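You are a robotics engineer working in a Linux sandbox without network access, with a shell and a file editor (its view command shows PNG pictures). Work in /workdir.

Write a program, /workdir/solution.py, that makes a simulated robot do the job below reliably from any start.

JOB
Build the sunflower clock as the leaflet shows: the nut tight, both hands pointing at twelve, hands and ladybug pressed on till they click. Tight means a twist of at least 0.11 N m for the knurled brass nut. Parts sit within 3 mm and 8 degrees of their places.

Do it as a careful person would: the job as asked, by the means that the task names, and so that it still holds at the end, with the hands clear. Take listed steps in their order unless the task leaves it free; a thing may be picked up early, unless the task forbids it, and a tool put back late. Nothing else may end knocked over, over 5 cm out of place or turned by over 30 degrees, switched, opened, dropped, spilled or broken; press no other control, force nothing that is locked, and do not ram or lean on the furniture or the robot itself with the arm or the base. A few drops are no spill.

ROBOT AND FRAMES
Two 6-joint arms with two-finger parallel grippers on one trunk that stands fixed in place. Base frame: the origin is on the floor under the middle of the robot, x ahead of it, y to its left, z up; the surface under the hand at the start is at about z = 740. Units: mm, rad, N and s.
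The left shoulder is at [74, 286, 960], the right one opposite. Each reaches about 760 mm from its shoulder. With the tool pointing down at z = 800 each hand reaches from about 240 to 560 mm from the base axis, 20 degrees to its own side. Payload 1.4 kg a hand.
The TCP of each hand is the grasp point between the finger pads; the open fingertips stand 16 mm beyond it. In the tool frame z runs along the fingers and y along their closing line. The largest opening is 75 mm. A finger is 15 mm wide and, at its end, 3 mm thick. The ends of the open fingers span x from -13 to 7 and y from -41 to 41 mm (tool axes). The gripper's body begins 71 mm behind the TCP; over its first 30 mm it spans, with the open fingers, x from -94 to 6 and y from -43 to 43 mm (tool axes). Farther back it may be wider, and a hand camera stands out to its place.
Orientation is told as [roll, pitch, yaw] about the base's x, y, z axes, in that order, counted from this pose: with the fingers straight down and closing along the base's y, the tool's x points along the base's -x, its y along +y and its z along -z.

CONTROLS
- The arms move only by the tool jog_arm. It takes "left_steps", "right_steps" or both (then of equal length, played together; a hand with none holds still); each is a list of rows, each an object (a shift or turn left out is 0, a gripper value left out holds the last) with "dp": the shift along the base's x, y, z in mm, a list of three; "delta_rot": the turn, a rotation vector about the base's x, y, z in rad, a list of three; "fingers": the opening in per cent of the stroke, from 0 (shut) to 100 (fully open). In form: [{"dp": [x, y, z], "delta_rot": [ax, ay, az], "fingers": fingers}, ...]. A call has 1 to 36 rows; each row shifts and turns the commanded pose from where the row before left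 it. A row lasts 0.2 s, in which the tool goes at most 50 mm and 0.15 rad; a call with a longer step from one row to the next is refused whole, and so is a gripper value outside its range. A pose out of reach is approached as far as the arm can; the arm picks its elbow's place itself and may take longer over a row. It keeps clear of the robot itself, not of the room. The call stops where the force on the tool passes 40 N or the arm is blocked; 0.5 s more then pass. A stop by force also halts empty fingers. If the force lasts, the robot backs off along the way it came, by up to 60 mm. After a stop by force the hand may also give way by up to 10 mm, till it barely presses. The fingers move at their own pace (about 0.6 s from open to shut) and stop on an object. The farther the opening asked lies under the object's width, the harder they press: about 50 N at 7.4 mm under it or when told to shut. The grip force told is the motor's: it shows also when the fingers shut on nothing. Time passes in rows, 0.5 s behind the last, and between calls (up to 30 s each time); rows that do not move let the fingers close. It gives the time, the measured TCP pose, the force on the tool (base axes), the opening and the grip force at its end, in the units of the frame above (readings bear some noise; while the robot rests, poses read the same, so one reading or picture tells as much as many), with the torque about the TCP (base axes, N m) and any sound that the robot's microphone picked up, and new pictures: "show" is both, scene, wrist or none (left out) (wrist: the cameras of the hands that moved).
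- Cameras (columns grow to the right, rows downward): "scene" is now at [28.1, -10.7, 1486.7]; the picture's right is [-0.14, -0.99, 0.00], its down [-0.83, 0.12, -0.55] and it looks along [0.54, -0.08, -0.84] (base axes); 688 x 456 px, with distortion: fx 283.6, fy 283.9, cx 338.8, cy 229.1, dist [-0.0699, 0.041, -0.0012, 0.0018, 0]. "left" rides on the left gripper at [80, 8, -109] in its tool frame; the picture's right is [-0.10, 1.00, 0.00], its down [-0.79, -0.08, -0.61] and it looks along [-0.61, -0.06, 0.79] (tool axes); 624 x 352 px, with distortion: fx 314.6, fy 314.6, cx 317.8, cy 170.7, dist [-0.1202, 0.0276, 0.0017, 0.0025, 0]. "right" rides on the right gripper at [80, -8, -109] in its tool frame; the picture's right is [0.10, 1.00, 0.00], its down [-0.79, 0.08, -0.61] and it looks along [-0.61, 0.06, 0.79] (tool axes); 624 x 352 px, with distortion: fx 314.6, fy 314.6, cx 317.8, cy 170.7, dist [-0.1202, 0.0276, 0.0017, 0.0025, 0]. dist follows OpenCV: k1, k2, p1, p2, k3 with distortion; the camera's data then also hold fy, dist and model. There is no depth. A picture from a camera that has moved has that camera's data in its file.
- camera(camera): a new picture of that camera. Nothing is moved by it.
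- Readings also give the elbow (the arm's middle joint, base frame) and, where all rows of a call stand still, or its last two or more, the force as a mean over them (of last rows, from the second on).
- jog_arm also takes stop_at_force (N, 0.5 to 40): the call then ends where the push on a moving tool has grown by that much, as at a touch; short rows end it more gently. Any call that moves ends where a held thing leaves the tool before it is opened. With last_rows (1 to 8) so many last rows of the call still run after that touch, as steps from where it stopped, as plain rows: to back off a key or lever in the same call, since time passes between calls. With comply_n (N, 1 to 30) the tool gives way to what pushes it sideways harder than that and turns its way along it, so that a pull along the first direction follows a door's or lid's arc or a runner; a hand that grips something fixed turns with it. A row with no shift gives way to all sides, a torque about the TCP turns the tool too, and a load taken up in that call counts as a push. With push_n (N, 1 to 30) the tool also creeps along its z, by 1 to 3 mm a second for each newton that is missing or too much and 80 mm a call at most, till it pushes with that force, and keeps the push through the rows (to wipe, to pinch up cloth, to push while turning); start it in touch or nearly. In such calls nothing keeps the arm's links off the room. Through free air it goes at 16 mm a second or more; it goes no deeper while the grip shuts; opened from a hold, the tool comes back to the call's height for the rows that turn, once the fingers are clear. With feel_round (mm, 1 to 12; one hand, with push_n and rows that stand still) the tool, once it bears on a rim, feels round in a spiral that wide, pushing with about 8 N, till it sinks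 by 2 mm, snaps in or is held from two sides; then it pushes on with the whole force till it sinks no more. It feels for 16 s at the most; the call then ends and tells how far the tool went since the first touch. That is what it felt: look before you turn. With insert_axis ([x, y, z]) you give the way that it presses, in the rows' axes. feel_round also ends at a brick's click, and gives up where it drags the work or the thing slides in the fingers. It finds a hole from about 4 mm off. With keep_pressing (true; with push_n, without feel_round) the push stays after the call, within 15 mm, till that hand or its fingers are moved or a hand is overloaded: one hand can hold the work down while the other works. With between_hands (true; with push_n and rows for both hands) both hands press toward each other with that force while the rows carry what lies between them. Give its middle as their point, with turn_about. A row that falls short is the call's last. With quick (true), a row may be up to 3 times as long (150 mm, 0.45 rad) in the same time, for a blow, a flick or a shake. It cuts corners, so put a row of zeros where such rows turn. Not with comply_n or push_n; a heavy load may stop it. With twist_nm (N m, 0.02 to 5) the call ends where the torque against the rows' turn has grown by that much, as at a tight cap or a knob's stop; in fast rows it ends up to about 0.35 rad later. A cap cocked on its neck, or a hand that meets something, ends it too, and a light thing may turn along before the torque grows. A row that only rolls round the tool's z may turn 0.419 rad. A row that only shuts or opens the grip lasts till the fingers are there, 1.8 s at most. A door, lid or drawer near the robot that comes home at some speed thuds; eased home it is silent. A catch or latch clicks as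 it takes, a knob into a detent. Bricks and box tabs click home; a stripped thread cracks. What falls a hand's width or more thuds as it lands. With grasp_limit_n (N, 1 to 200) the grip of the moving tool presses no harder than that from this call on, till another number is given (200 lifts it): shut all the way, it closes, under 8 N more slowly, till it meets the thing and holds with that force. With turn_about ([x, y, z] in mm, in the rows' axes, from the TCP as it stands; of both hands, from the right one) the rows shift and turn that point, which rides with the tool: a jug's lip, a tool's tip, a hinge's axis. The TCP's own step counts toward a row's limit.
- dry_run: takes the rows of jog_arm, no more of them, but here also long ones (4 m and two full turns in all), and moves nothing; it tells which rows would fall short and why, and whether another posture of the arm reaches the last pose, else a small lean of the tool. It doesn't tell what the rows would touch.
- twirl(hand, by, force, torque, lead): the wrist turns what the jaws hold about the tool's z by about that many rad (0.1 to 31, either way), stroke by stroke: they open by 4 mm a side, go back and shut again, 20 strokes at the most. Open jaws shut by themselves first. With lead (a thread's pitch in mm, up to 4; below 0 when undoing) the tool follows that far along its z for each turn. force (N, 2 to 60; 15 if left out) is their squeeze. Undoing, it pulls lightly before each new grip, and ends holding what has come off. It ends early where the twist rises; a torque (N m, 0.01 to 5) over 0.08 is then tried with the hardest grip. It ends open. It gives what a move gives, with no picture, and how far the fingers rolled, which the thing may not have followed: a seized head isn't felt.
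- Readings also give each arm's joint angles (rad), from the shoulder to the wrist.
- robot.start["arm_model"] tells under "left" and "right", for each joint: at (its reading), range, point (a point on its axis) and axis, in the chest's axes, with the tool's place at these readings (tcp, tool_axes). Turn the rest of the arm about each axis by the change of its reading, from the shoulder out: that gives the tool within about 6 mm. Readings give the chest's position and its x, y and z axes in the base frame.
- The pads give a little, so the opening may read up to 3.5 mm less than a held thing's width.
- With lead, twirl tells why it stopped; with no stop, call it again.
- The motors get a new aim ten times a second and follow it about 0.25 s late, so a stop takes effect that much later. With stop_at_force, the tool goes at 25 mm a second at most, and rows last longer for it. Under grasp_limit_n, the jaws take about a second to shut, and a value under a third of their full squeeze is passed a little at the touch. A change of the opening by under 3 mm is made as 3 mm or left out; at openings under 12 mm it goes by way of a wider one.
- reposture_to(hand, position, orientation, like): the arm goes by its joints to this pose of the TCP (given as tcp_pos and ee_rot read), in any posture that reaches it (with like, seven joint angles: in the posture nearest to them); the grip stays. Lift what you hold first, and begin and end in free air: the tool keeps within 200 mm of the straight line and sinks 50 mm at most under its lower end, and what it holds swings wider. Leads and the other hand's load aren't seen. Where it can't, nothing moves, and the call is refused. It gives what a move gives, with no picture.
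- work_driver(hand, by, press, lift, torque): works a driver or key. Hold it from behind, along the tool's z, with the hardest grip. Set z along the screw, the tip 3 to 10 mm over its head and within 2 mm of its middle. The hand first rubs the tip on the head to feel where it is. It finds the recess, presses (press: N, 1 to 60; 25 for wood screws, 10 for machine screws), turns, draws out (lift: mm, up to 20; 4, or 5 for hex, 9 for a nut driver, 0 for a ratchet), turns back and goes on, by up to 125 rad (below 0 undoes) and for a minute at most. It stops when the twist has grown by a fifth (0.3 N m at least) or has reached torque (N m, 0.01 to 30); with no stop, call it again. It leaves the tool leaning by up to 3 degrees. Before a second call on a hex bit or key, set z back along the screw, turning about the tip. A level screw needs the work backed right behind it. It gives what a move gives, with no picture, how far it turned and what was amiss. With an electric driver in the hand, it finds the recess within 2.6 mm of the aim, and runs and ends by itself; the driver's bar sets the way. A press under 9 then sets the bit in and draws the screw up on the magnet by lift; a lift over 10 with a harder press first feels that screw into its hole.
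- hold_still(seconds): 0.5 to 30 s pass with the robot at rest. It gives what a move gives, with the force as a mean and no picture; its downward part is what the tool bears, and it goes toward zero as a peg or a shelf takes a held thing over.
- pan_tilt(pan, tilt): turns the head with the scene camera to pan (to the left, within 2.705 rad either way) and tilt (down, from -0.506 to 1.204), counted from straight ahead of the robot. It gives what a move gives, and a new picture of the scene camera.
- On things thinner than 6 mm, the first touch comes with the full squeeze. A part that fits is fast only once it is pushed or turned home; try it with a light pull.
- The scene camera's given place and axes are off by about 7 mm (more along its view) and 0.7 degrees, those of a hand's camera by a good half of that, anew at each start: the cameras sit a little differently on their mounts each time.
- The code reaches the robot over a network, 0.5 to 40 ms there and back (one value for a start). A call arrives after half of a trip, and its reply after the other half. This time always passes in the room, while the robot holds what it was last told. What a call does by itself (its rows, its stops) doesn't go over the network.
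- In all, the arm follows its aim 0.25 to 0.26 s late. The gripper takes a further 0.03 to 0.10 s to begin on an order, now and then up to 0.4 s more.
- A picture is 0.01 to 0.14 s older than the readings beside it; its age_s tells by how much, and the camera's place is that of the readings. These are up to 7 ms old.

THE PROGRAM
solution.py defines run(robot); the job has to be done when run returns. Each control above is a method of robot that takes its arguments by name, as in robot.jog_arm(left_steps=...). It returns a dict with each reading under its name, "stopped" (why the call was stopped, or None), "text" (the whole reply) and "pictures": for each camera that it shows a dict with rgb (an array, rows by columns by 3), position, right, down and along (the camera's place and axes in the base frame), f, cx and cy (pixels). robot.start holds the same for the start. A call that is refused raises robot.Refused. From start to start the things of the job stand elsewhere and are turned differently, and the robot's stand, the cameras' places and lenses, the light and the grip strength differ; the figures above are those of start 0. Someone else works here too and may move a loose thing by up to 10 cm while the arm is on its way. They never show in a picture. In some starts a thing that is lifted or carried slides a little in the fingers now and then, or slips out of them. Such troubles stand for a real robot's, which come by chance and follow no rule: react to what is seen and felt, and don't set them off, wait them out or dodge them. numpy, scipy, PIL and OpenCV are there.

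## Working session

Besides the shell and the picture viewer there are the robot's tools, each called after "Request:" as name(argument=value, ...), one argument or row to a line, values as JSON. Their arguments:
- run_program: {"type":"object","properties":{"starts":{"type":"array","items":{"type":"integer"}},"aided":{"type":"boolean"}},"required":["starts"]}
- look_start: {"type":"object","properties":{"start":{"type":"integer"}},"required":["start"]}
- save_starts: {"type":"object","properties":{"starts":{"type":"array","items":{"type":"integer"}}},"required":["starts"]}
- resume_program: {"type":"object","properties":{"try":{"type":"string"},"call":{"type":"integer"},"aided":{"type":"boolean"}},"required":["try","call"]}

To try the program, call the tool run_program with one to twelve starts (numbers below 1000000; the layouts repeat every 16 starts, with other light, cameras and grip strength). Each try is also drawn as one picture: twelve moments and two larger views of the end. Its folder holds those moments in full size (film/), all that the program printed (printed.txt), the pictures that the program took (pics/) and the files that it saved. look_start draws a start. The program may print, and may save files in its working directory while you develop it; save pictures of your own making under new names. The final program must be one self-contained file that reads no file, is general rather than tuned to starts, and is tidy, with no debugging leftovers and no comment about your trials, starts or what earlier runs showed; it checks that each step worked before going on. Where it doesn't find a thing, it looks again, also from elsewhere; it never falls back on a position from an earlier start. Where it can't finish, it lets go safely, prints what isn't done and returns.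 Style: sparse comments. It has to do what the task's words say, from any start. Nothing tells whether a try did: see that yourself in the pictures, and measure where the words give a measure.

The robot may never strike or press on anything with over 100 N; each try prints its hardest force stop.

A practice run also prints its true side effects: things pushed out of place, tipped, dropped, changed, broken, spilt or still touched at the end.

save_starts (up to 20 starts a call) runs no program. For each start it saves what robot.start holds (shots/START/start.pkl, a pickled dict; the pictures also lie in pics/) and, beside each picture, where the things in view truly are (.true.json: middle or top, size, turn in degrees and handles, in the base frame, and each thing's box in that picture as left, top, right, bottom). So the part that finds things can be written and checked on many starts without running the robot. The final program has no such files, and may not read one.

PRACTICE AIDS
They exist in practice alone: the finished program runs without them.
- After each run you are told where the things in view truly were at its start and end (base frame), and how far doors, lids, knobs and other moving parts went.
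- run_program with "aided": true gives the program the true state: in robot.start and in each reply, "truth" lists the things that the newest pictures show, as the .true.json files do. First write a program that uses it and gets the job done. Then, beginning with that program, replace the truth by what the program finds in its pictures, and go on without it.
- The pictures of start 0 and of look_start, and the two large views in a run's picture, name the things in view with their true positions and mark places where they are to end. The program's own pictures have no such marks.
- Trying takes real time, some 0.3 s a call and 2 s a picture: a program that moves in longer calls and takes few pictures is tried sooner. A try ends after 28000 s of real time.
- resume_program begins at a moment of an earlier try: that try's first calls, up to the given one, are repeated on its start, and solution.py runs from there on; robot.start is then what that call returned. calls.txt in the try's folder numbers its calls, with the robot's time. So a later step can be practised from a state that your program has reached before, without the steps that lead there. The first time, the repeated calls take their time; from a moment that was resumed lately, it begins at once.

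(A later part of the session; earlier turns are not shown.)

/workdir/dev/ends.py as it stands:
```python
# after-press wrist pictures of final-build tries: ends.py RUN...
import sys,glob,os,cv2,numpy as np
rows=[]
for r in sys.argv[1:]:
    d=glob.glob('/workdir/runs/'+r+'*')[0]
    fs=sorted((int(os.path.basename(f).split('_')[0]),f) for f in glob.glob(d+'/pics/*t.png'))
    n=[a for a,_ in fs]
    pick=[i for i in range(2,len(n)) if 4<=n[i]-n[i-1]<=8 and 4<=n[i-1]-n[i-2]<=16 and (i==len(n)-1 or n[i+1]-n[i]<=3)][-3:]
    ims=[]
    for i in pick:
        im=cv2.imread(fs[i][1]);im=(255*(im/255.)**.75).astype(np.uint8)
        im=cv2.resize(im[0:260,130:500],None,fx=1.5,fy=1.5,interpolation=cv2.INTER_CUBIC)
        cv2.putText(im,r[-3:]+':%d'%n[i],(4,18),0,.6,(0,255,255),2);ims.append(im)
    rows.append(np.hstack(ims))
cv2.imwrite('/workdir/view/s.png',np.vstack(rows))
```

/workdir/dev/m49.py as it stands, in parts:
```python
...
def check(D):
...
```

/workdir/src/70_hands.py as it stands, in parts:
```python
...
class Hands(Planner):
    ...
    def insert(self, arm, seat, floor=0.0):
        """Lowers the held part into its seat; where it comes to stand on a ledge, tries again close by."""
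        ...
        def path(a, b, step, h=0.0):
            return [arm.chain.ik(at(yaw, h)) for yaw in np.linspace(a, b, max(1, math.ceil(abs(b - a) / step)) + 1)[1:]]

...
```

View /workdir/view/s.png

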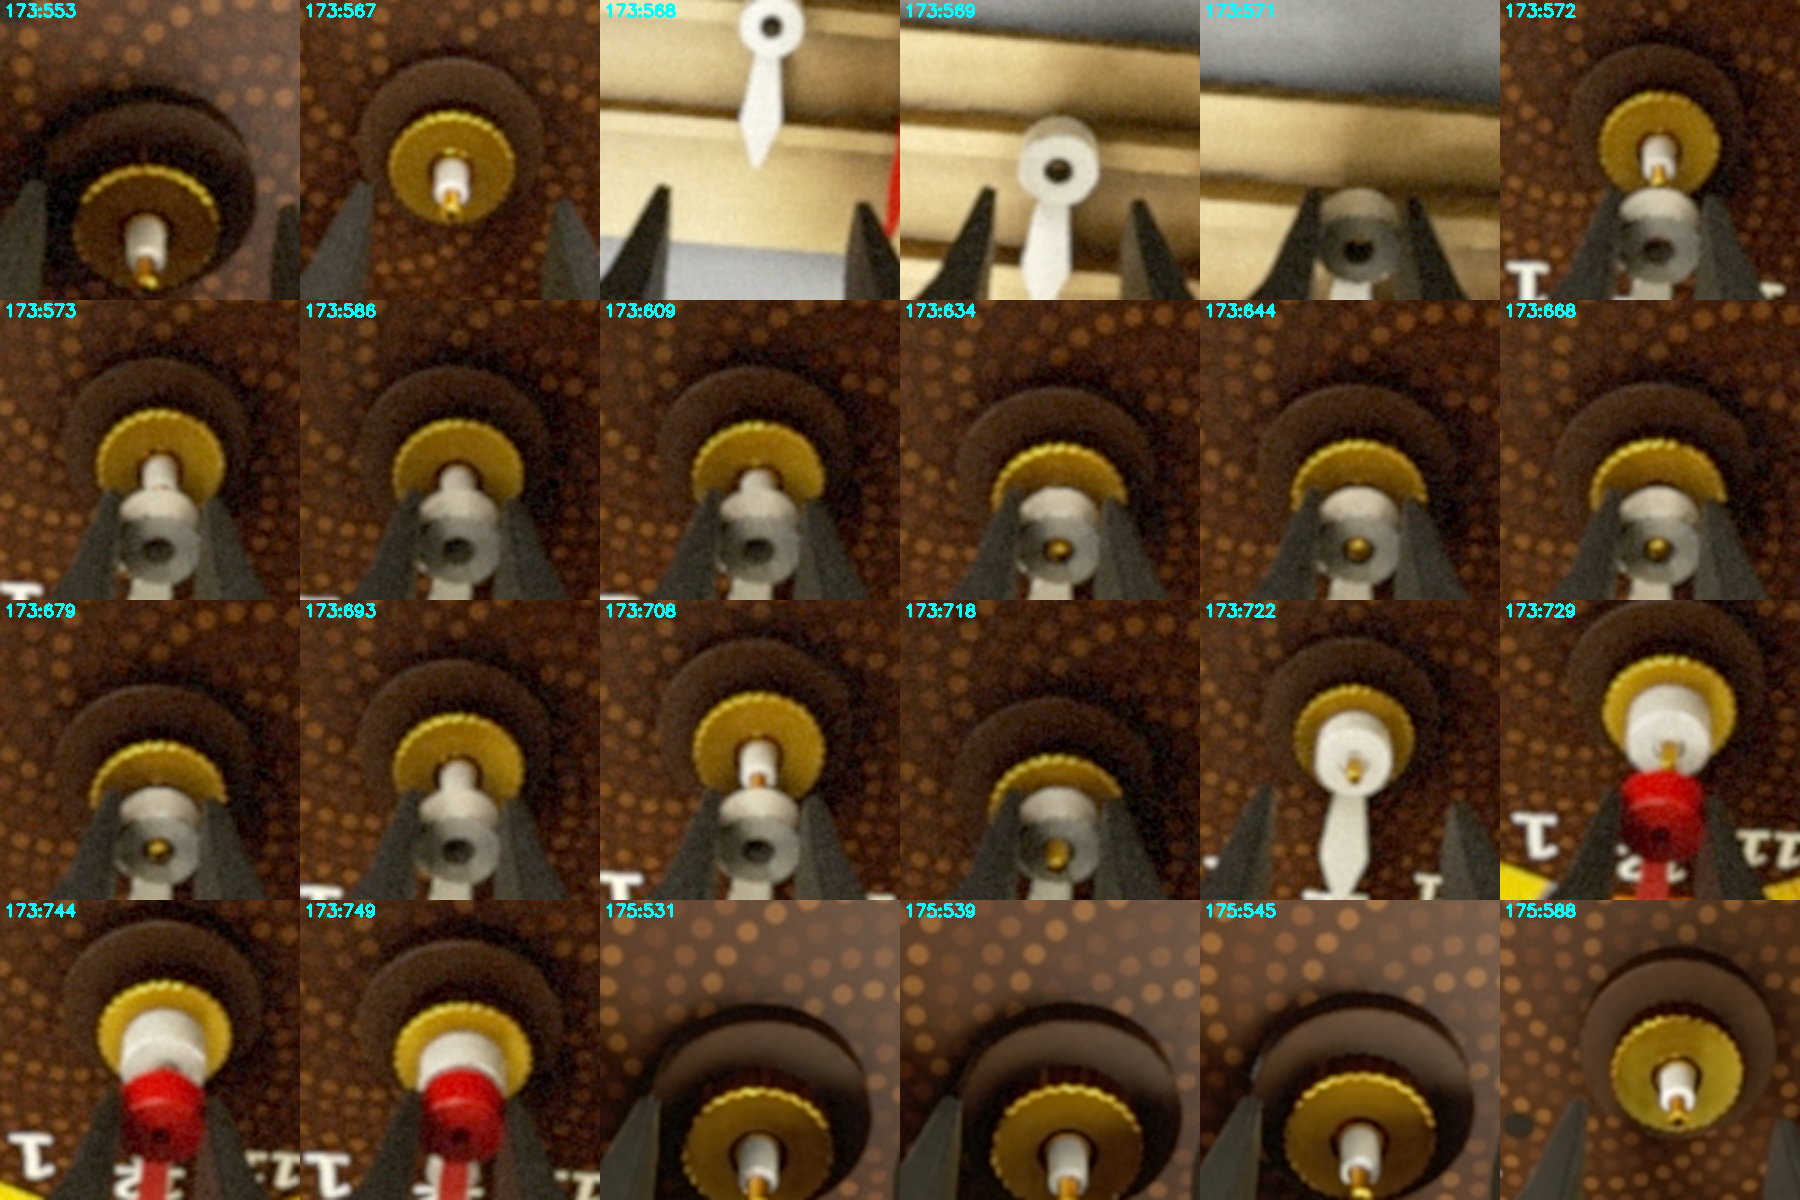

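Request:
run_program(
  starts=[180,181,182,185,191,183,187,184,212,213,214,217],
  aided=false,
)

```text
start 180: the program ran to its end; ended at 918 s after 514 calls; force stops 0; side effects: none; picture: runs/050_start180/film.png
truly, at the start (base frame, mm): green clock back middle [377.0, -47.0, 758.0], turned -88.0 degrees; black clock movement middle [440.0, -215.0, 772.0], turned -123.0 degrees; orange petal middle [254.0, 196.0, 747.0], turned -89.0 degrees; yellow petal middle [380.0, 327.0, 747.0], turned 63.0 degrees; yellow petal middle [483.0, 350.0, 747.0], turned -170.0 degrees; orange petal middle [287.0, 393.0, 747.0], turned -110.0 degrees; yellow petal middle [312.0, 303.0, 747.0], turned 101.0 degrees; yellow petal middle [324.0, 496.0, 747.0], turned 34.0 degrees; orange petal middle [389.0, 104.0, 747.0], turned 30.0 degrees; yellow petal middle [658.0, 288.0, 747.0], turned 22.0 degrees; yellow petal middle [558.0, 475.0, 747.0], turned 78.0 degrees; orange petal middle [508.0, 241.0, 747.0], turned -131.0 degrees; yellow petal middle [364.0, 215.0, 747.0], turned 22.0 degrees; yellow petal middle [561.0, 154.0, 747.0], turned 20.0 degrees; brown clock dial middle [521.0, -382.0, 771.0], turned -91.0 degrees; green leaf middle [266.0, -247.0, 747.0], turned 80.0 degrees
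truly, at the end (base frame, mm): green clock back middle [388.0, -10.0, 758.0], turned -136.0 degrees; black clock movement middle [421.0, -45.0, 780.0], turned -137.0 degrees; orange petal middle [358.0, -107.0, 763.0], turned -135.0 degrees; yellow petal middle [400.0, 41.0, 763.0], turned 105.0 degrees; yellow petal middle [446.0, 40.0, 763.0], turned 75.0 degrees; orange petal middle [485.0, 17.0, 763.0], turned 45.0 degrees; yellow petal middle [507.0, -69.0, 763.0], turned -16.0 degrees; yellow petal middle [508.0, -24.0, 763.0], turned 14.0 degrees; orange petal middle [483.0, -109.0, 763.0], turned -46.0 degrees; yellow petal middle [398.0, -131.0, 763.0], turned -106.0 degrees; yellow petal middle [336.0, -66.0, 763.0], turned -166.0 degrees; orange petal middle [359.0, 19.0, 763.0], turned 134.0 degrees; yellow petal middle [336.0, -21.0, 763.0], turned 164.0 degrees; yellow petal middle [443.0, -131.0, 763.0], turned -76.0 degrees; brown clock dial middle [421.0, -46.0, 778.0], turned -135.0 degrees; green leaf middle [290.0, 29.0, 762.0], turned -136.0 degrees

start 181: the program ran to its end; ended at 1053 s after 577 calls; force stops 0; side effects: none; picture: runs/050_start181/film.png
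truly, at the start (base frame, mm): green clock back middle [409.0, -35.0, 758.0], turned -89.0 degrees; black clock movement middle [428.0, -211.0, 772.0], turned -122.0 degrees; orange petal middle [341.0, 104.0, 747.0], turned 164.0 degrees; yellow petal middle [523.0, 273.0, 747.0], turned 36.0 degrees; yellow petal middle [362.0, 538.0, 747.0], turned -88.0 degrees; orange petal middle [359.0, 193.0, 747.0], turned 92.0 degrees; yellow petal middle [268.0, 289.0, 747.0], turned 39.0 degrees; yellow petal middle [424.0, 426.0, 747.0], turned -110.0 degrees; orange petal middle [374.0, 285.0, 747.0], turned 60.0 degrees; yellow petal middle [535.0, 357.0, 747.0], turned 7.0 degrees; yellow petal middle [287.0, 191.0, 747.0], turned 29.0 degrees; orange petal middle [510.0, 193.0, 747.0], turned 172.0 degrees; yellow petal middle [605.0, 150.0, 747.0], turned -63.0 degrees; yellow petal middle [476.0, 105.0, 747.0], turned -7.0 degrees; brown clock dial middle [563.0, -387.0, 771.0], turned -123.0 degrees; green leaf middle [282.0, -194.0, 747.0], turned -102.0 degrees
truly, at the end (base frame, mm): green clock back middle [384.0, -40.0, 758.0], turned -138.0 degrees; black clock movement middle [417.0, -77.0, 780.0], turned -139.0 degrees; orange petal middle [351.0, -136.0, 763.0], turned -138.0 degrees; yellow petal middle [389.0, -161.0, 763.0], turned -109.0 degrees; yellow petal middle [399.0, 10.0, 763.0], turned 101.0 degrees; orange petal middle [476.0, -143.0, 763.0], turned -49.0 degrees; yellow petal middle [444.0, 8.0, 763.0], turned 72.0 degrees; yellow petal middle [333.0, -49.0, 763.0], turned 162.0 degrees; orange petal middle [483.0, -17.0, 763.0], turned 42.0 degrees; yellow petal middle [501.0, -104.0, 763.0], turned -18.0 degrees; yellow petal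 middle [330.0, -94.0, 763.0], turned -169.0 degrees; orange petal middle [357.0, -11.0, 763.0], turned 134.0 degrees; yellow petal middle [503.0, -58.0, 763.0], turned 12.0 degrees; yellow petal middle [435.0, -164.0, 763.0], turned -79.0 degrees; brown clock dial middle [416.0, -76.0, 778.0], turned -138.0 degrees; green leaf middle [288.0, 2.0, 762.0], turned -138.0 degrees

start 182: the program ran to its end; ended at 1008 s after 517 calls; force stops 0; side effects: none; picture: runs/050_start182/film.png
truly, at the start (base frame, mm): green clock back middle [441.0, -76.0, 758.0], turned -99.0 degrees; black clock movement middle [614.0, -254.0, 772.0], turned 96.0 degrees; orange petal middle [341.0, 84.0, 747.0], turned 68.0 degrees; yellow petal middle [363.0, 402.0, 747.0], turned -172.0 degrees; yellow petal middle [677.0, 286.0, 747.0], turned 58.0 degrees; orange petal middle [375.0, 333.0, 747.0], turned -19.0 degrees; yellow petal middle [304.0, 187.0, 747.0], turned -98.0 degrees; yellow petal middle [389.0, 218.0, 747.0], turned 113.0 degrees; orange petal middle [523.0, 206.0, 747.0], turned -114.0 degrees; yellow petal middle [690.0, 172.0, 747.0], turned 19.0 degrees; yellow petal middle [535.0, 344.0, 747.0], turned -150.0 degrees; orange petal middle [662.0, 47.0, 747.0], turned -7.0 degrees; yellow petal middle [499.0, 100.0, 747.0], turned 5.0 degrees; yellow petal middle [671.0, -96.0, 747.0], turned 123.0 degrees; brown clock dial middle [618.0, -476.0, 771.0], turned -99.0 degrees; green leaf middle [347.0, -267.0, 747.0], turned -150.0 degrees
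truly, at the end (base frame, mm): green clock back middle [405.0, -82.0, 758.0], turned -148.0 degrees; black clock movement middle [430.0, -124.0, 780.0], turned -149.0 degrees; orange petal middle [506.0, -77.0, 763.0], turned 32.0 degrees; yellow petal middle [341.0, -126.0, 763.0], turned -178.0 degrees; yellow petal middle [519.0, -121.0, 763.0], turned 2.0 degrees; orange petal middle [355.0, -170.0, 763.0], turned -149.0 degrees; yellow petal middle [387.0, -202.0, 763.0], turned -120.0 degrees; yellow petal middle [428.0, -35.0, 763.0], turned 92.0 degrees; orange petal middle [384.0, -47.0, 763.0], turned 121.0 degrees; yellow petal middle [432.0, -212.0, 763.0], turned -88.0 degrees; yellow petal middle [352.0, -81.0, 763.0], turned 152.0 degrees; orange petal middle [476.0, -199.0, 763.0], turned -58.0 degrees; yellow petal middle [473.0, -45.0, 763.0], turned 62.0 degrees; yellow petal middle [508.0, -166.0, 763.0], turned -29.0 degrees; brown clock dial middle [430.0, -124.0, 778.0], turned -147.0 degrees; green leaf middle [318.0, -23.0, 762.0], turned -148.0 degrees

start 185: the program ran to its end; ended at 1354 s after 626 calls; force stops 0; side effects: none; picture: runs/050_start185/film.png
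truly, at the start (base frame, mm): green clock back middle [570.0, -98.0, 758.0], turned 73.0 degrees; black clock movement middle [530.0, -312.0, 772.0], turned -98.0 degrees; orange petal middle [355.0, -25.0, 747.0], turned 11.0 degrees; yellow petal middle [395.0, 380.0, 747.0], turned 114.0 degrees; yellow petal middle [405.0, 159.0, 747.0], turned -3.0 degrees; orange petal middle [447.0, 83.0, 747.0], turned -44.0 degrees; yellow petal middle [571.0, 287.0, 747.0], turned -91.0 degrees; yellow petal middle [458.0, 287.0, 747.0], turned -111.0 degrees; orange petal middle [534.0, 104.0, 747.0], turned 76.0 degrees; yellow petal middle [597.0, 154.0, 747.0], turned 83.0 degrees; yellow petal middle [736.0, 171.0, 747.0], turned 73.0 degrees; orange petal middle [525.0, 189.0, 747.0], turned -7.0 degrees; yellow petal middle [651.0, 310.0, 747.0], turned -82.0 degrees; yellow petal middle [676.0, 80.0, 747.0], turned -68.0 degrees; brown clock dial middle [688.0, -430.0, 771.0], turned -80.0 degrees; green leaf middle [377.0, -304.0, 747.0], turned -56.0 degrees
truly, at the end (base frame, mm): green clock back middle [491.0, -168.0, 758.0], turned 51.0 degrees; orange petal middle [509.0, -68.0, 763.0], turned 51.0 degrees; yellow petal middle [365.0, -123.0, 763.0], turned 171.0 degrees; yellow petal middle [467.0, -49.0, 763.0], turned 81.0 degrees; orange petal middle [522.0, -193.0, 763.0], turned -38.0 degrees; yellow petal middle [485.0, -220.0, 763.0], turned -69.0 degrees; yellow petal middle [421.0, -55.0, 763.0], turned 111.0 degrees; orange petal middle [397.0, -206.0, 763.0], turned -129.0 degrees; yellow petal middle [439.0, -225.0, 763.0], turned -99.0 degrees; yellow petal middle [541.0, -151.0, 763.0], turned -9.0 degrees; orange petal middle [384.0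, -81.0, 763.0], turned 141.0 degrees; yellow petal middle [370.0, -169.0, 763.0], turned -159.0 degrees; yellow petal middle [536.0, -105.0, 763.0], turned 21.0 degrees; brown clock dial middle [453.0, -137.0, 778.0], turned 51.0 degrees; green leaf middle [593.0, -195.0, 762.0], turned 51.0 degrees; green leaf middle [539.0, -262.0, 762.0], turned -129.0 degrees
Trying again: the fingers don't get down to their place.
Trying again: the yellow petal can't be brought to its seat.
Trying again: the yellow petal can't be brought to its seat.
Trying again: the yellow petal can't be brought to its seat.
Trying again: the yellow petal can't be brought to its seat.
Trying again: the fingers don't get down to their place.
Trying again: the yellow petal isn't where it was.

start 191: the program ran to its end; ended at 1183 s after 630 calls; force stops 0; side effects: none; picture: runs/050_start191/film.png
truly, at the start (base frame, mm): green clock back middle [505.0, -150.0, 758.0], turned -89.0 degrees; black clock movement middle [620.0, -298.0, 772.0], turned -130.0 degrees; orange petal middle [634.0, 219.0, 747.0], turned -136.0 degrees; yellow petal middle [377.0, 43.0, 747.0], turned -41.0 degrees; yellow petal middle [407.0, 350.0, 747.0], turned -39.0 degrees; orange petal middle [463.0, 7.0, 747.0], turned -66.0 degrees; yellow petal middle [383.0, 157.0, 747.0], turned 3.0 degrees; yellow petal middle [402.0, 247.0, 747.0], turned -82.0 degrees; orange petal middle [708.0, 89.0, 747.0], turned -40.0 degrees; yellow petal middle [607.0, 55.0, 747.0], turned 34.0 degrees; yellow petal middle [533.0, 242.0, 747.0], turned 94.0 degrees; orange petal middle [556.0, 144.0, 747.0], turned 105.0 degrees; yellow petal middle [514.0, 361.0, 747.0], turned -163.0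 degrees; yellow petal middle [466.0, 134.0, 747.0], turned -124.0 degrees; brown clock dial middle [747.0, -462.0, 771.0], turned -119.0 degrees; green leaf middle [391.0, -318.0, 747.0], turned -71.0 degrees
truly, at the end (base frame, mm): green clock back middle [464.0, -113.0, 758.0], turned -138.0 degrees; orange petal middle [563.0, -91.0, 763.0], turned 41.0 degrees; yellow petal middle [469.0, -235.0, 763.0], turned -108.0 degrees; yellow petal middle [581.0, -178.0, 763.0], turned -19.0 degrees; orange petal middle [431.0, -209.0, 763.0], turned -138.0 degrees; yellow petal middle [525.0, -66.0, 763.0], turned 71.0 degrees; yellow petal middle [584.0, -132.0, 763.0], turned 11.0 degrees; orange petal middle [556.0, -216.0, 763.0], turned -47.0 degrees; yellow petal middle [515.0, -237.0, 763.0], turned -78.0 degrees; yellow petal middle [410.0, -168.0, 763.0], turned -169.0 degrees; orange petal middle [438.0, -84.0, 763.0], turned 133.0 degrees; yellow petal middle [479.0, -63.0, 763.0], turned 103.0 degrees; yellow petal middle [413.0, -122.0, 763.0], turned 161.0 degrees; brown clock dial middle [496.0, -150.0, 778.0], turned -138.0 degrees; green leaf middle [433.0, -13.0, 762.0], turned 42.0 degrees; green leaf middle [369.0, -71.0, 762.0], turned -138.0 degrees
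Trying again: the fingers don't get down to their place.

start 183: the program ran to its end; ended at 1179 s after 589 calls; force stops 0; side effects: none; picture: runs/050_start183/film.png
truly, at the start (base frame, mm): green clock back middle [446.0, -117.0, 758.0], turned -107.0 degrees; black clock movement middle [478.0, -354.0, 772.0], turned -77.0 degrees; orange petal middle [382.0, 92.0, 747.0], turned -136.0 degrees; yellow petal middle [587.0, 260.0, 747.0], turned -86.0 degrees; yellow petal middle [362.0, 447.0, 747.0], turned 36.0 degrees; orange petal middle [475.0, 122.0, 747.0], turned -8.0 degrees; yellow petal middle [458.0, 296.0, 747.0], turned -77.0 degrees; yellow petal middle [670.0, 116.0, 747.0], turned -3.0 degrees; orange petal middle [372.0, 343.0, 747.0], turned 56.0 degrees; yellow petal middle [581.0, 83.0, 747.0], turned 96.0 degrees; yellow petal middle [506.0, 376.0, 747.0], turned -177.0 degrees; orange petal middle [437.0, 201.0, 747.0], turned -61.0 degrees; yellow petal middle [663.0, -150.0, 747.0], turned -24.0 degrees; yellow petal middle [674.0, 11.0, 747.0], turned 171.0 degrees; brown clock dial middle [570.0, -491.0, 771.0], turned -93.0 degrees; green leaf middle [329.0, -335.0, 747.0], turned 138.0 degrees
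truly, at the end (base frame, mm): green clock back middle [446.0, -117.0, 758.0], turned -109.0 degrees; black clock movement middle [493.0, -133.0, 780.0], turned -110.0 degrees; orange petal middle [463.0, -216.0, 763.0], turned -109.0 degrees; yellow petal middle [406.0, -149.0, 763.0], turned -169.0 degrees; yellow petal middle [550.0, -200.0, 763.0], turned -50.0 degrees; orange petal middle [577.0, -163.0, 763.0], turned -19.0 degrees; yellow petal middle [476.0, -45.0, 763.0], turned 101.0 degrees; yellow petal middle [581.0, -117.0, 763.0], turned 8.0 degrees; orange petal middle [522.0, -49.0, 763.0], turned 71.0 degrees; yellow petal middle [425.0, -190.0, 763.0], turned -139.0 degrees; yellow petal middle [435.0, -65.0, 763.0], turned 131.0 degrees; orange petal middle [409.0, -103.0, 763.0], turned 161.0 degrees; yellow petal middle [561.0, -75.0, 763.0], turned 41.0 degrees; yellow petal middle [509.0, -220.0, 763.0], turned -80.0 degrees; brown clock dial middle [493.0, -134.0, 778.0], turned -108.0 degrees; green leaf middle [341.0, -125.0, 762.0], turned -109.0 degrees
Trying again: the yellow petal isn't where it was.

start 187: the program ran to its end; ended at 1185 s after 630 calls; force stops 0; side effects: none; picture: runs/050_start187/film.png
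truly, at the start (base frame, mm): green clock back middle [511.0, -100.0, 758.0], turned -90.0 degrees; black clock movement middle [530.0, -318.0, 772.0], turned -119.0 degrees; orange petal middle [339.0, -115.0, 747.0], turned -91.0 degrees; yellow petal middle [392.0, 124.0, 747.0], turned 175.0 degrees; yellow petal middle [413.0, 295.0, 747.0], turned -174.0 degrees; orange petal middle [490.0, 271.0, 747.0], turned 81.0 degrees; yellow petal middle [415.0, 52.0, 747.0], turned 103.0 degrees; yellow petal middle [576.0, 414.0, 747.0], turned 4.0 degrees; orange petal middle [511.0, 39.0, 747.0], turned 57.0 degrees; yellow petal middle [698.0, 43.0, 747.0], turned 58.0 degrees; yellow petal middle [566.0, 344.0, 747.0], turned -146.0 degrees; orange petal middle [670.0, 240.0, 747.0], turned 156.0 degrees; yellow petal middle [566.0, 169.0, 747.0], turned 57.0 degrees; yellow petal middle [610.0, 49.0, 747.0], turned -113.0 degrees; brown clock dial middle [604.0, -471.0, 771.0], turned -92.0 degrees; green leaf middle [331.0, -219.0, 747.0], turned -68.0 degrees
truly, at the end (base frame, mm): green clock back middle [435.0, -118.0, 758.0], turned -140.0 degrees; black clock movement middle [466.0, -155.0, 780.0], turned -140.0 degrees; orange petal middle [409.0, -87.0, 763.0], turned 130.0 degrees; yellow petal middle [481.0, -243.0, 763.0], turned -80.0 degrees; yellow petal middle [383.0, -124.0, 763.0], turned 160.0 degrees; orange petal middle [398.0, -212.0, 763.0], turned -141.0 degrees; yellow petal middle [497.0, -72.0, 763.0], turned 70.0 degrees; yellow petal middle [379.0, -170.0, 763.0], turned -171.0 degrees; orange petal middle [535.0, -98.0, 763.0], turned 40.0 degrees; yellow petal middle [550.0, -186.0, 763.0], turned -21.0 degrees; yellow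 petal middle [451.0, -68.0, 763.0], turned 100.0 degrees; orange petal middle [523.0, -224.0, 763.0], turned -51.0 degrees; yellow petal middle [435.0, -239.0, 763.0], turned -111.0 degrees; yellow petal middle [554.0, -140.0, 763.0], turned 10.0 degrees; brown clock dial middle [466.0, -154.0, 778.0], turned -141.0 degrees; green leaf middle [341.0, -72.0, 762.0], turned -140.0 degrees

start 184: the program ran to its end; ended at 1163 s after 579 calls; force stops 0; side effects: none; picture: runs/050_start184/film.png
truly, at the start (base frame, mm): green clock back middle [485.0, -79.0, 758.0], turned -90.0 degrees; black clock movement middle [531.0, -255.0, 772.0], turned -69.0 degrees; orange petal middle [612.0, 78.0, 747.0], turned 117.0 degrees; yellow petal middle [526.0, 129.0, 747.0], turned -135.0 degrees; yellow petal middle [361.0, 390.0, 747.0], turned -135.0 degrees; orange petal middle [497.0, 334.0, 747.0], turned 16.0 degrees; yellow petal middle [638.0, 210.0, 747.0], turned 151.0 degrees; yellow petal middle [535.0, 398.0, 747.0], turned -168.0 degrees; orange petal middle [422.0, 146.0, 747.0], turned -17.0 degrees; yellow petal middle [499.0, 217.0, 747.0], turned 85.0 degrees; yellow petal middle [349.0, 199.0, 747.0], turned -97.0 degrees; orange petal middle [695.0, -23.0, 747.0], turned 88.0 degrees; yellow petal middle [449.0, 427.0, 747.0], turned -117.0 degrees; yellow petal middle [675.0, -154.0, 747.0], turned -52.0 degrees; brown clock dial middle [675.0, -415.0, 771.0], turned -80.0 degrees; green leaf middle [375.0, -266.0, 747.0], turned -25.0 degrees
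truly, at the end (base frame, mm): green clock back middle [427.0, -82.0, 758.0], turned -140.0 degrees; orange petal middle [401.0, -52.0, 763.0], turned 132.0 degrees; yellow petal middle [371.0, -135.0, 763.0], turned -170.0 degrees; yellow petal middle [374.0, -88.0, 763.0], turned 160.0 degrees; orange petal middle [390.0, -176.0, 763.0], turned -141.0 degrees; yellow petal middle [545.0, -105.0, 763.0], turned 9.0 degrees; yellow petal middle [443.0, -32.0, 763.0], turned 99.0 degrees; orange petal middle [526.0, -63.0, 763.0], turned 40.0 degrees; yellow petal middle [472.0, -207.0, 763.0], turned -80.0 degrees; yellow petal middle [489.0, -37.0, 763.0], turned 70.0 degrees; orange petal middle [515.0, -188.0, 763.0], turned -50.0 degrees; yellow petal middle [427.0, -203.0, 763.0], turned -111.0 degrees; yellow petal middle [541.0, -151.0, 763.0], turned -21.0 degrees; brown clock dial middle [458.0, -120.0, 778.0], turned -141.0 degrees; green leaf middle [399.0, 19.0, 762.0], turned 40.0 degrees; green leaf middle [332.0, -35.0, 762.0], turned -140.0 degrees

start 212: the program ran to its end; ended at 936 s after 499 calls; force stops 0; side effects: none; picture: runs/050_start212/film.png
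truly, at the start (base frame, mm): green clock back middle [377.0, -47.0, 758.0], turned -88.0 degrees; black clock movement middle [440.0, -216.0, 772.0], turned -123.0 degrees; orange petal middle [254.0, 196.0, 747.0], turned -89.0 degrees; yellow petal middle [380.0, 326.0, 747.0], turned 63.0 degrees; yellow petal middle [483.0, 350.0, 747.0], turned -170.0 degrees; orange petal middle [287.0, 393.0, 747.0], turned -110.0 degrees; yellow petal middle [312.0, 303.0, 747.0], turned 101.0 degrees; yellow petal middle [324.0, 495.0, 747.0], turned 34.0 degrees; orange petal middle [389.0, 104.0, 747.0], turned 30.0 degrees; yellow petal middle [558.0, 475.0, 747.0], turned 78.0 degrees; orange petal middle [509.0, 241.0, 747.0], turned -131.0 degrees; yellow petal middle [364.0, 215.0, 747.0], turned 22.0 degrees; yellow petal middle [561.0, 154.0, 747.0], turned 20.0 degrees; brown clock dial middle [521.0, -382.0, 771.0], turned -91.0 degrees; green leaf middle [266.0, -247.0, 747.0], turned 80.0 degrees; green leaf middle [357.0, -190.0, 747.0], turned -94.0 degrees
truly, at the end (base frame, mm): green clock back middle [407.0, -95.0, 758.0], turned -88.0 degrees; black clock movement middle [455.0, -94.0, 780.0], turned -89.0 degrees; orange petal middle [459.0, -183.0, 763.0], turned -86.0 degrees; yellow petal middle [378.0, -51.0, 763.0], turned 151.0 degrees; yellow petal middle [410.0, -18.0, 763.0], turned 121.0 degrees; orange petal middle [454.0, -5.0, 763.0], turned 92.0 degrees; yellow petal middle [532.0, -47.0, 763.0], turned 31.0 degrees; yellow petal middle [498.0, -15.0, 763.0], turned 62.0 degrees; orange petal middle [545.0, -92.0, 763.0], turned 1.0 degrees; yellow petal middle [534.0, -137.0, 763.0], turned -29.0 degrees; yellow petal middle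 [413.0, -172.0, 763.0], turned -119.0 degrees; orange petal middle [367.0, -96.0, 763.0], turned -179.0 degrees; yellow petal middle [380.0, -140.0, 763.0], turned -149.0 degrees; yellow petal middle [502.0, -170.0, 763.0], turned -58.0 degrees; brown clock dial middle [455.0, -95.0, 778.0], turned -87.0 degrees; green leaf middle [313.0, -141.0, 762.0], turned -88.0 degrees

start 213: the program ran to its end; ended at 1066 s after 540 calls; force stops 0; side effects: none; picture: runs/050_start213/film.png
truly, at the start (base frame, mm): green clock back middle [409.0, -35.0, 758.0], turned -89.0 degrees; black clock movement middle [428.0, -211.0, 772.0], turned -122.0 degrees; orange petal middle [341.0, 104.0, 747.0], turned 164.0 degrees; yellow petal middle [523.0, 273.0, 747.0], turned 36.0 degrees; yellow petal middle [362.0, 538.0, 747.0], turned -88.0 degrees; orange petal middle [359.0, 193.0, 747.0], turned 92.0 degrees; yellow petal middle [268.0, 289.0, 747.0], turned 39.0 degrees; yellow petal middle [424.0, 426.0, 747.0], turned -110.0 degrees; orange petal middle [374.0, 285.0, 747.0], turned 60.0 degrees; yellow petal middle [535.0, 357.0, 747.0], turned 7.0 degrees; yellow petal middle [287.0, 191.0, 747.0], turned 29.0 degrees; orange petal middle [510.0, 193.0, 747.0], turned 172.0 degrees; yellow petal middle [605.0, 150.0, 747.0], turned -63.0 degrees; yellow petal middle [476.0, 105.0, 747.0], turned -7.0 degrees; brown clock dial middle [563.0, -387.0, 771.0], turned -123.0 degrees; green leaf middle [282.0, -194.0, 747.0], turned -102.0 degrees
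truly, at the end (base frame, mm): green clock back middle [384.0, -42.0, 758.0], turned -137.0 degrees; orange petal middle [352.0, -138.0, 763.0], turned -137.0 degrees; yellow petal middle [502.0, -104.0, 763.0], turned -18.0 degrees; yellow petal middle [398.0, 9.0, 763.0], turned 103.0 degrees; orange petal middle [477.0, -143.0, 763.0], turned -48.0 degrees; yellow petal middle [443.0, 7.0, 763.0], turned 73.0 degrees; yellow petal middle [332.0, -51.0, 763.0], turned 162.0 degrees; orange petal middle [482.0, -17.0, 763.0], turned 43.0 degrees; yellow petal middle [390.0, -162.0, 763.0], turned -108.0 degrees; yellow petal middle [330.0, -98.0, 763.0], turned -167.0 degrees; orange petal middle [356.0, -13.0, 763.0], turned 136.0 degrees; yellow petal middle [503.0, -58.0, 763.0], turned 13.0 degrees; yellow petal middle [436.0, -165.0, 763.0], turned -78.0 degrees; brown clock dial middle [417.0, -78.0, 778.0], turned -138.0 degrees; green leaf middle [287.0, -1.0, 762.0], turned -137.0 degrees; green leaf middle [350.0, 58.0, 762.0], turned 43.0 degrees

start 214: the program ran to its end; ended at 1028 s after 542 calls; force stops 0; side effects: none; picture: runs/050_start214/film.png
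truly, at the start (base frame, mm): green clock back middle [441.0, -76.0, 758.0], turned -99.0 degrees; black clock movement middle [615.0, -254.0, 772.0], turned 96.0 degrees; orange petal middle [341.0, 84.0, 747.0], turned 68.0 degrees; yellow petal middle [363.0, 402.0, 747.0], turned -172.0 degrees; yellow petal middle [677.0, 286.0, 747.0], turned 58.0 degrees; orange petal middle [375.0, 333.0, 747.0], turned -19.0 degrees; yellow petal middle [304.0, 187.0, 747.0], turned -98.0 degrees; yellow petal middle [389.0, 218.0, 747.0], turned 113.0 degrees; orange petal middle [523.0, 207.0, 747.0], turned -114.0 degrees; yellow petal middle [690.0, 172.0, 747.0], turned 19.0 degrees; yellow petal middle [535.0, 345.0, 747.0], turned -150.0 degrees; orange petal middle [662.0, 47.0, 747.0], turned -7.0 degrees; yellow petal middle [499.0, 100.0, 747.0], turned 5.0 degrees; yellow petal middle [671.0, -96.0, 747.0], turned 123.0 degrees; brown clock dial middle [618.0, -476.0, 771.0], turned -99.0 degrees; green leaf middle [347.0, -267.0, 747.0], turned -150.0 degrees
truly, at the end (base frame, mm): green clock back middle [405.0, -81.0, 758.0], turned -148.0 degrees; black clock movement middle [430.0, -122.0, 780.0], turned -149.0 degrees; orange petal middle [506.0, -76.0, 763.0], turned 32.0 degrees; yellow petal middle [342.0, -125.0, 763.0], turned -178.0 degrees; yellow petal middle [519.0, -120.0, 763.0], turned 1.0 degrees; orange petal middle [477.0, -198.0, 763.0], turned -58.0 degrees; yellow petal middle [389.0, -201.0, 763.0], turned -118.0 degrees; yellow petal middle [428.0, -34.0, 763.0], turned 91.0 degrees; orange petal middle [383.0, -47.0, 763.0], turned 122.0 degrees; yellow petal middle [434.0, -211.0, 763.0], turned -88.0 degrees; yellow petal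 middle [353.0, -81.0, 763.0], turned 152.0 degrees; orange petal middle [355.0, -169.0, 763.0], turned -148.0 degrees; yellow petal middle [473.0, -44.0, 763.0], turned 62.0 degrees; yellow petal middle [508.0, -165.0, 763.0], turned -28.0 degrees; brown clock dial middle [430.0, -123.0, 778.0], turned -148.0 degrees; green leaf middle [318.0, -22.0, 762.0], turned -148.0 degrees

start 217: the program ran to its end; ended at 1080 s after 541 calls; force stops 0; side effects: none; picture: runs/050_start217/film.png
truly, at the start (base frame, mm): green clock back middle [570.0, -98.0, 758.0], turned 73.0 degrees; black clock movement middle [530.0, -312.0, 772.0], turned -98.0 degrees; orange petal middle [355.0, -25.0, 747.0], turned 11.0 degrees; yellow petal middle [395.0, 380.0, 747.0], turned 114.0 degrees; yellow petal middle [405.0, 159.0, 747.0], turned -3.0 degrees; orange petal middle [447.0, 83.0, 747.0], turned -44.0 degrees; yellow petal middle [571.0, 288.0, 747.0], turned -91.0 degrees; yellow petal middle [458.0, 287.0, 747.0], turned -111.0 degrees; orange petal middle [534.0, 105.0, 747.0], turned 76.0 degrees; yellow petal middle [597.0, 155.0, 747.0], turned 83.0 degrees; yellow petal middle [736.0, 171.0, 747.0], turned 73.0 degrees; orange petal middle [525.0, 189.0, 747.0], turned -7.0 degrees; yellow petal middle [651.0, 310.0, 747.0], turned -82.0 degrees; yellow petal middle [676.0, 80.0, 747.0], turned -68.0 degrees; brown clock dial middle [689.0, -429.0, 771.0], turned -80.0 degrees; green leaf middle [377.0, -304.0, 747.0], turned -56.0 degrees
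truly, at the end (base frame, mm): green clock back middle [489.0, -172.0, 758.0], turned 51.0 degrees; black clock movement middle [451.0, -141.0, 780.0], turned 50.0 degrees; orange petal middle [507.0, -73.0, 763.0], turned 51.0 degrees; yellow petal middle [420.0, -58.0, 763.0], turned 110.0 degrees; yellow petal middle [465.0, -54.0, 763.0], turned 81.0 degrees; orange petal middle [520.0, -198.0, 763.0], turned -39.0 degrees; yellow petal middle [436.0, -229.0, 763.0], turned -101.0 degrees; yellow petal middle [363.0, -126.0, 763.0], turned 171.0 degrees; orange petal middle [395.0, -210.0, 763.0], turned -129.0 degrees; yellow petal middle [534.0, -110.0, 763.0], turned 21.0 degrees; yellow petal middle [539.0, -156.0, 763.0], turned -9.0 degrees; orange petal middle [382.0, -85.0, 763.0], turned 141.0 degrees; yellow petal middle [482.0, -224.0, 763.0], turned -70.0 degrees; yellow petal middle [368.0, -173.0, 763.0], turned -160.0 degrees; brown clock dial middle [451.0, -141.0, 778.0], turned 50.0 degrees; green leaf middle [591.0, -200.0, 762.0], turned 51.0 degrees
```

```bash
cd /workdir && python - <<'E'
import sys;sys.path.insert(0,'dev');from m49 import check
check({
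180:"388 -10 -136|d 421 -45 -137,o 358 -107 -135,y 400 41 105,y 446 40 75,o 485 17 45,y 507 -69 -16,y 508 -24 14,o 483 -109 -46,y 398 -131 -106,y 336 -66 -166,o 359 19 134,y 336 -21 164,y 443 -131 -76,d 421 -46 -135,l 290 29 -136",
181:"384 -40 -138|d 417 -77 -139,o 351 -136 -138,y 389 -161 -109,y 399 10 101,o 476 -143 -49,y 444 8 72,y 333 -49 162,o 483 -17 42,y 501 -104 -18,y 330 -94 -169,o 357 -11 134,y 503 -58 12,y 435 -164 -79,d 416 -76 -138,l 288 2 -138",
182:"405 -82 -148|d 430 -124 -149,o 506 -77 32,y 341 -126 -178,y 519 -121 2,o 355 -170 -149,y 387 -202 -120,y 428 -35 92,o 384 -47 121,y 432 -212 -88,y 352 -81 152,o 476 -199 -58,y 473 -45 62,y 508 -166 -29,d 430 -124 -147,l 318 -23 -148",
185:"491 -168 51|o 509 -68 51,y 365 -123 171,y 467 -49 81,o 522 -193 -38,y 485 -220 -69,y 421 -55 111,o 397 -206 -129,y 439 -225 -99,y 541 -151 -9,o 384 -81 141,y 370 -169 -159,y 536 -105 21,d 453 -137 51,l 593 -195 51,l 539 -262 -129",
191:"464 -113 -138|o 563 -91 41,y 469 -235 -108,y 581 -178 -19,o 431 -209 -138,y 525 -66 71,y 584 -132 11,o 556 -216 -47,y 515 -237 -78,y 410 -168 -169,o 438 -84 133,y 479 -63 103,y 413 -122 161,d 496 -150 -138,l 433 -13 42,l 369 -71 -138",
183:"446 -117 -109|d 493 -133 -110,o 463 -216 -109,y 406 -149 -169,y 550 -200 -50,o 577 -163 -19,y 476 -45 101,y 581 -117 8,o 522 -49 71,y 425 -190 -139,y 435 -65 131,o 409 -103 161,y 561 -75 41,y 509 -220 -80,d 493 -134 -108,l 341 -125 -109",
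187:"435 -118 -140|d 466 -155 -140,o 409 -87 130,y 481 -243 -80,y 383 -124 160,o 398 -212 -141,y 497 -72 70,y 379 -170 -171,o 535 -98 40,y 550 -186 -21,y 451 -68 100,o 523 -224 -51,y 435 -239 -111,y 554 -140 10,d 466 -154 -141,l 341 -72 -140",
184:"427 -82 -140|o 401 -52 132,y 371 -135 -170,y 374 -88 160,o 390 -176 -141,y 545 -105 9,y 443 -32 99,o 526 -63 40,y 472 -207 -80,y 489 -37 70,o 515 -188 -50,y 427 -203 -111,y 541 -151 -21,d 458 -120 -141,l 399 19 40,l 332 -35 -140",
212:"407 -95 -88|d 455 -94 -89,o 459 -183 -86,y 378 -51 151,y 410 -18 121,o 454 -5 92,y 532 -47 31,y 498 -15 62,o 545 -92 1,y 534 -137 -29,y 413 -172 -119,o 367 -96 -179,y 380 -140 -149,y 502 -170 -58,d 455 -95 -87,l 313 -141 -88",
213:"384 -42 -137|o 352 -138 -137,y 502 -104 -18,y 398 9 103,o 477 -143 -48,y 443 7 73,y 332 -51 162,o 482 -17 43,y 390 -162 -108,y 330 -98 -167,o 356 -13 136,y 503 -58 13,y 436 -165 -78,d 417 -78 -138,l 287 -1 -137,l 350 58 43",
214:"405 -81 -148|d 430 -122 -149,o 506 -76 32,y 342 -125 -178,y 519 -120 1,o 477 -198 -58,y 389 -201 -118,y 428 -34 91,o 383 -47 122,y 434 -211 -88,y 353 -81 152,o 355 -169 -148,y 473 -44 62,y 508 -165 -28,d 430 -123 -148,l 318 -22 -148",
217:"489 -172 51|d 451 -141 50,o 507 -73 51,y 420 -58 110,y 465 -54 81,o 520 -198 -39,y 436 -229 -101,y 363 -126 171,o 395 -210 -129,y 534 -110 21,y 539 -156 -9,o 382 -85 141,y 482 -224 -70,y 368 -173 -160,d 451 -141 50,l 591 -200 51"})
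E
python dev/ends.py 050_start180 050_start181 050_start182 050_start185 && cp view/s.png view/e1.png; python dev/ends.py 050_start191 050_start183 050_start187 050_start184 && cp view/s.png view/e2.png; python dev/ends.py 050_start212 050_start213 050_start214 050_start217 && cp view/s.png view/e3.png; for s in 185 191 183; do echo $s: $(ls runs/050_start$s/pics | grep 'scene.png' | tr '\n' ' '); done; grep -l "Not done" runs/05*/printed.txt
```

```text
180 petals 12 worst 1.3 mm 1 deg
181 petals 12 worst 1.0 mm 2 deg
182 petals 12 worst 2.2 mm 2 deg
185 petals 12 worst 0.9 mm 1 deg
191 petals 12 worst 1.4 mm 1 deg
183 petals 12 worst 1.7 mm 3 deg
187 petals 12 worst 1.6 mm 1 deg
184 petals 12 worst 2.0 mm 2 deg
212 petals 12 worst 2.0 mm 2 deg
213 petals 12 worst 1.7 mm 3 deg
214 petals 12 worst 1.7 mm 1 deg
217 petals 12 worst 1.2 mm 2 deg
185: 000_scene.png 004_scene.png 006_scene.png 335_scene.png 342_scene.png 349_scene.png 350_scene.png 351_scene.png 352_scene.png 360_scene.png 361_scene.png 362_scene.png 363_scene.png 370_scene.png 371_scene.png 372_scene.png 373_scene.png 387_scene.png 388_scene.png 389_scene.png 390_scene.png 403_scene.png 404_scene.png 405_scene.png 406_scene.png
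191: 000_scene.png 003_scene.png 005_scene.png 221_scene.png
183: 000_scene.png 004_scene.png 006_scene.png 311_scene.pngTraceback (most recent call last):
  File "/workdir/dev/ends.py", line 15, in <module>
    cv2.imwrite('/workdir/view/s.png',np.vstack(rows))
                                      ~~~~~~~~~^^^^^^
    return _nx.concatenate(arrs, 0, dtype=dtype, casting=casting)
           ~~~~~~~~~~~~~~~^^^^^^^^^^^^^^^^^^^^^^^^^^^^^^^^^^^^^^^
ValueError: all the input array dimensions except for the concatenation axis must match exactly, but along dimension 1, the array at index 0 has size 1665 and the array at index 2 has size 1110
Traceback (most recent call last):
  File "/workdir/dev/ends.py", line 15, in <module>
    cv2.imwrite('/workdir/view/s.png',np.vstack(rows))
                                      ~~~~~~~~~^^^^^^
ValueError: all the input array dimensions except for the concatenation axis must match exactly, but along dimension 1, the array at index 0 has size 1665 and the array at index 3 has size 1110
Traceback (most recent call last):
  File "/workdir/dev/ends.py", line 15, in <module>
    cv2.imwrite('/workdir/view/s.png',np.vstack(rows))
                                      ~~~~~~~~~^^^^^^
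ValueError: all the input array dimensions except for the concatenation axis must match exactly, but along dimension 1, the array at index 0 has size 1665 and the array at index 3 has size 1110
```

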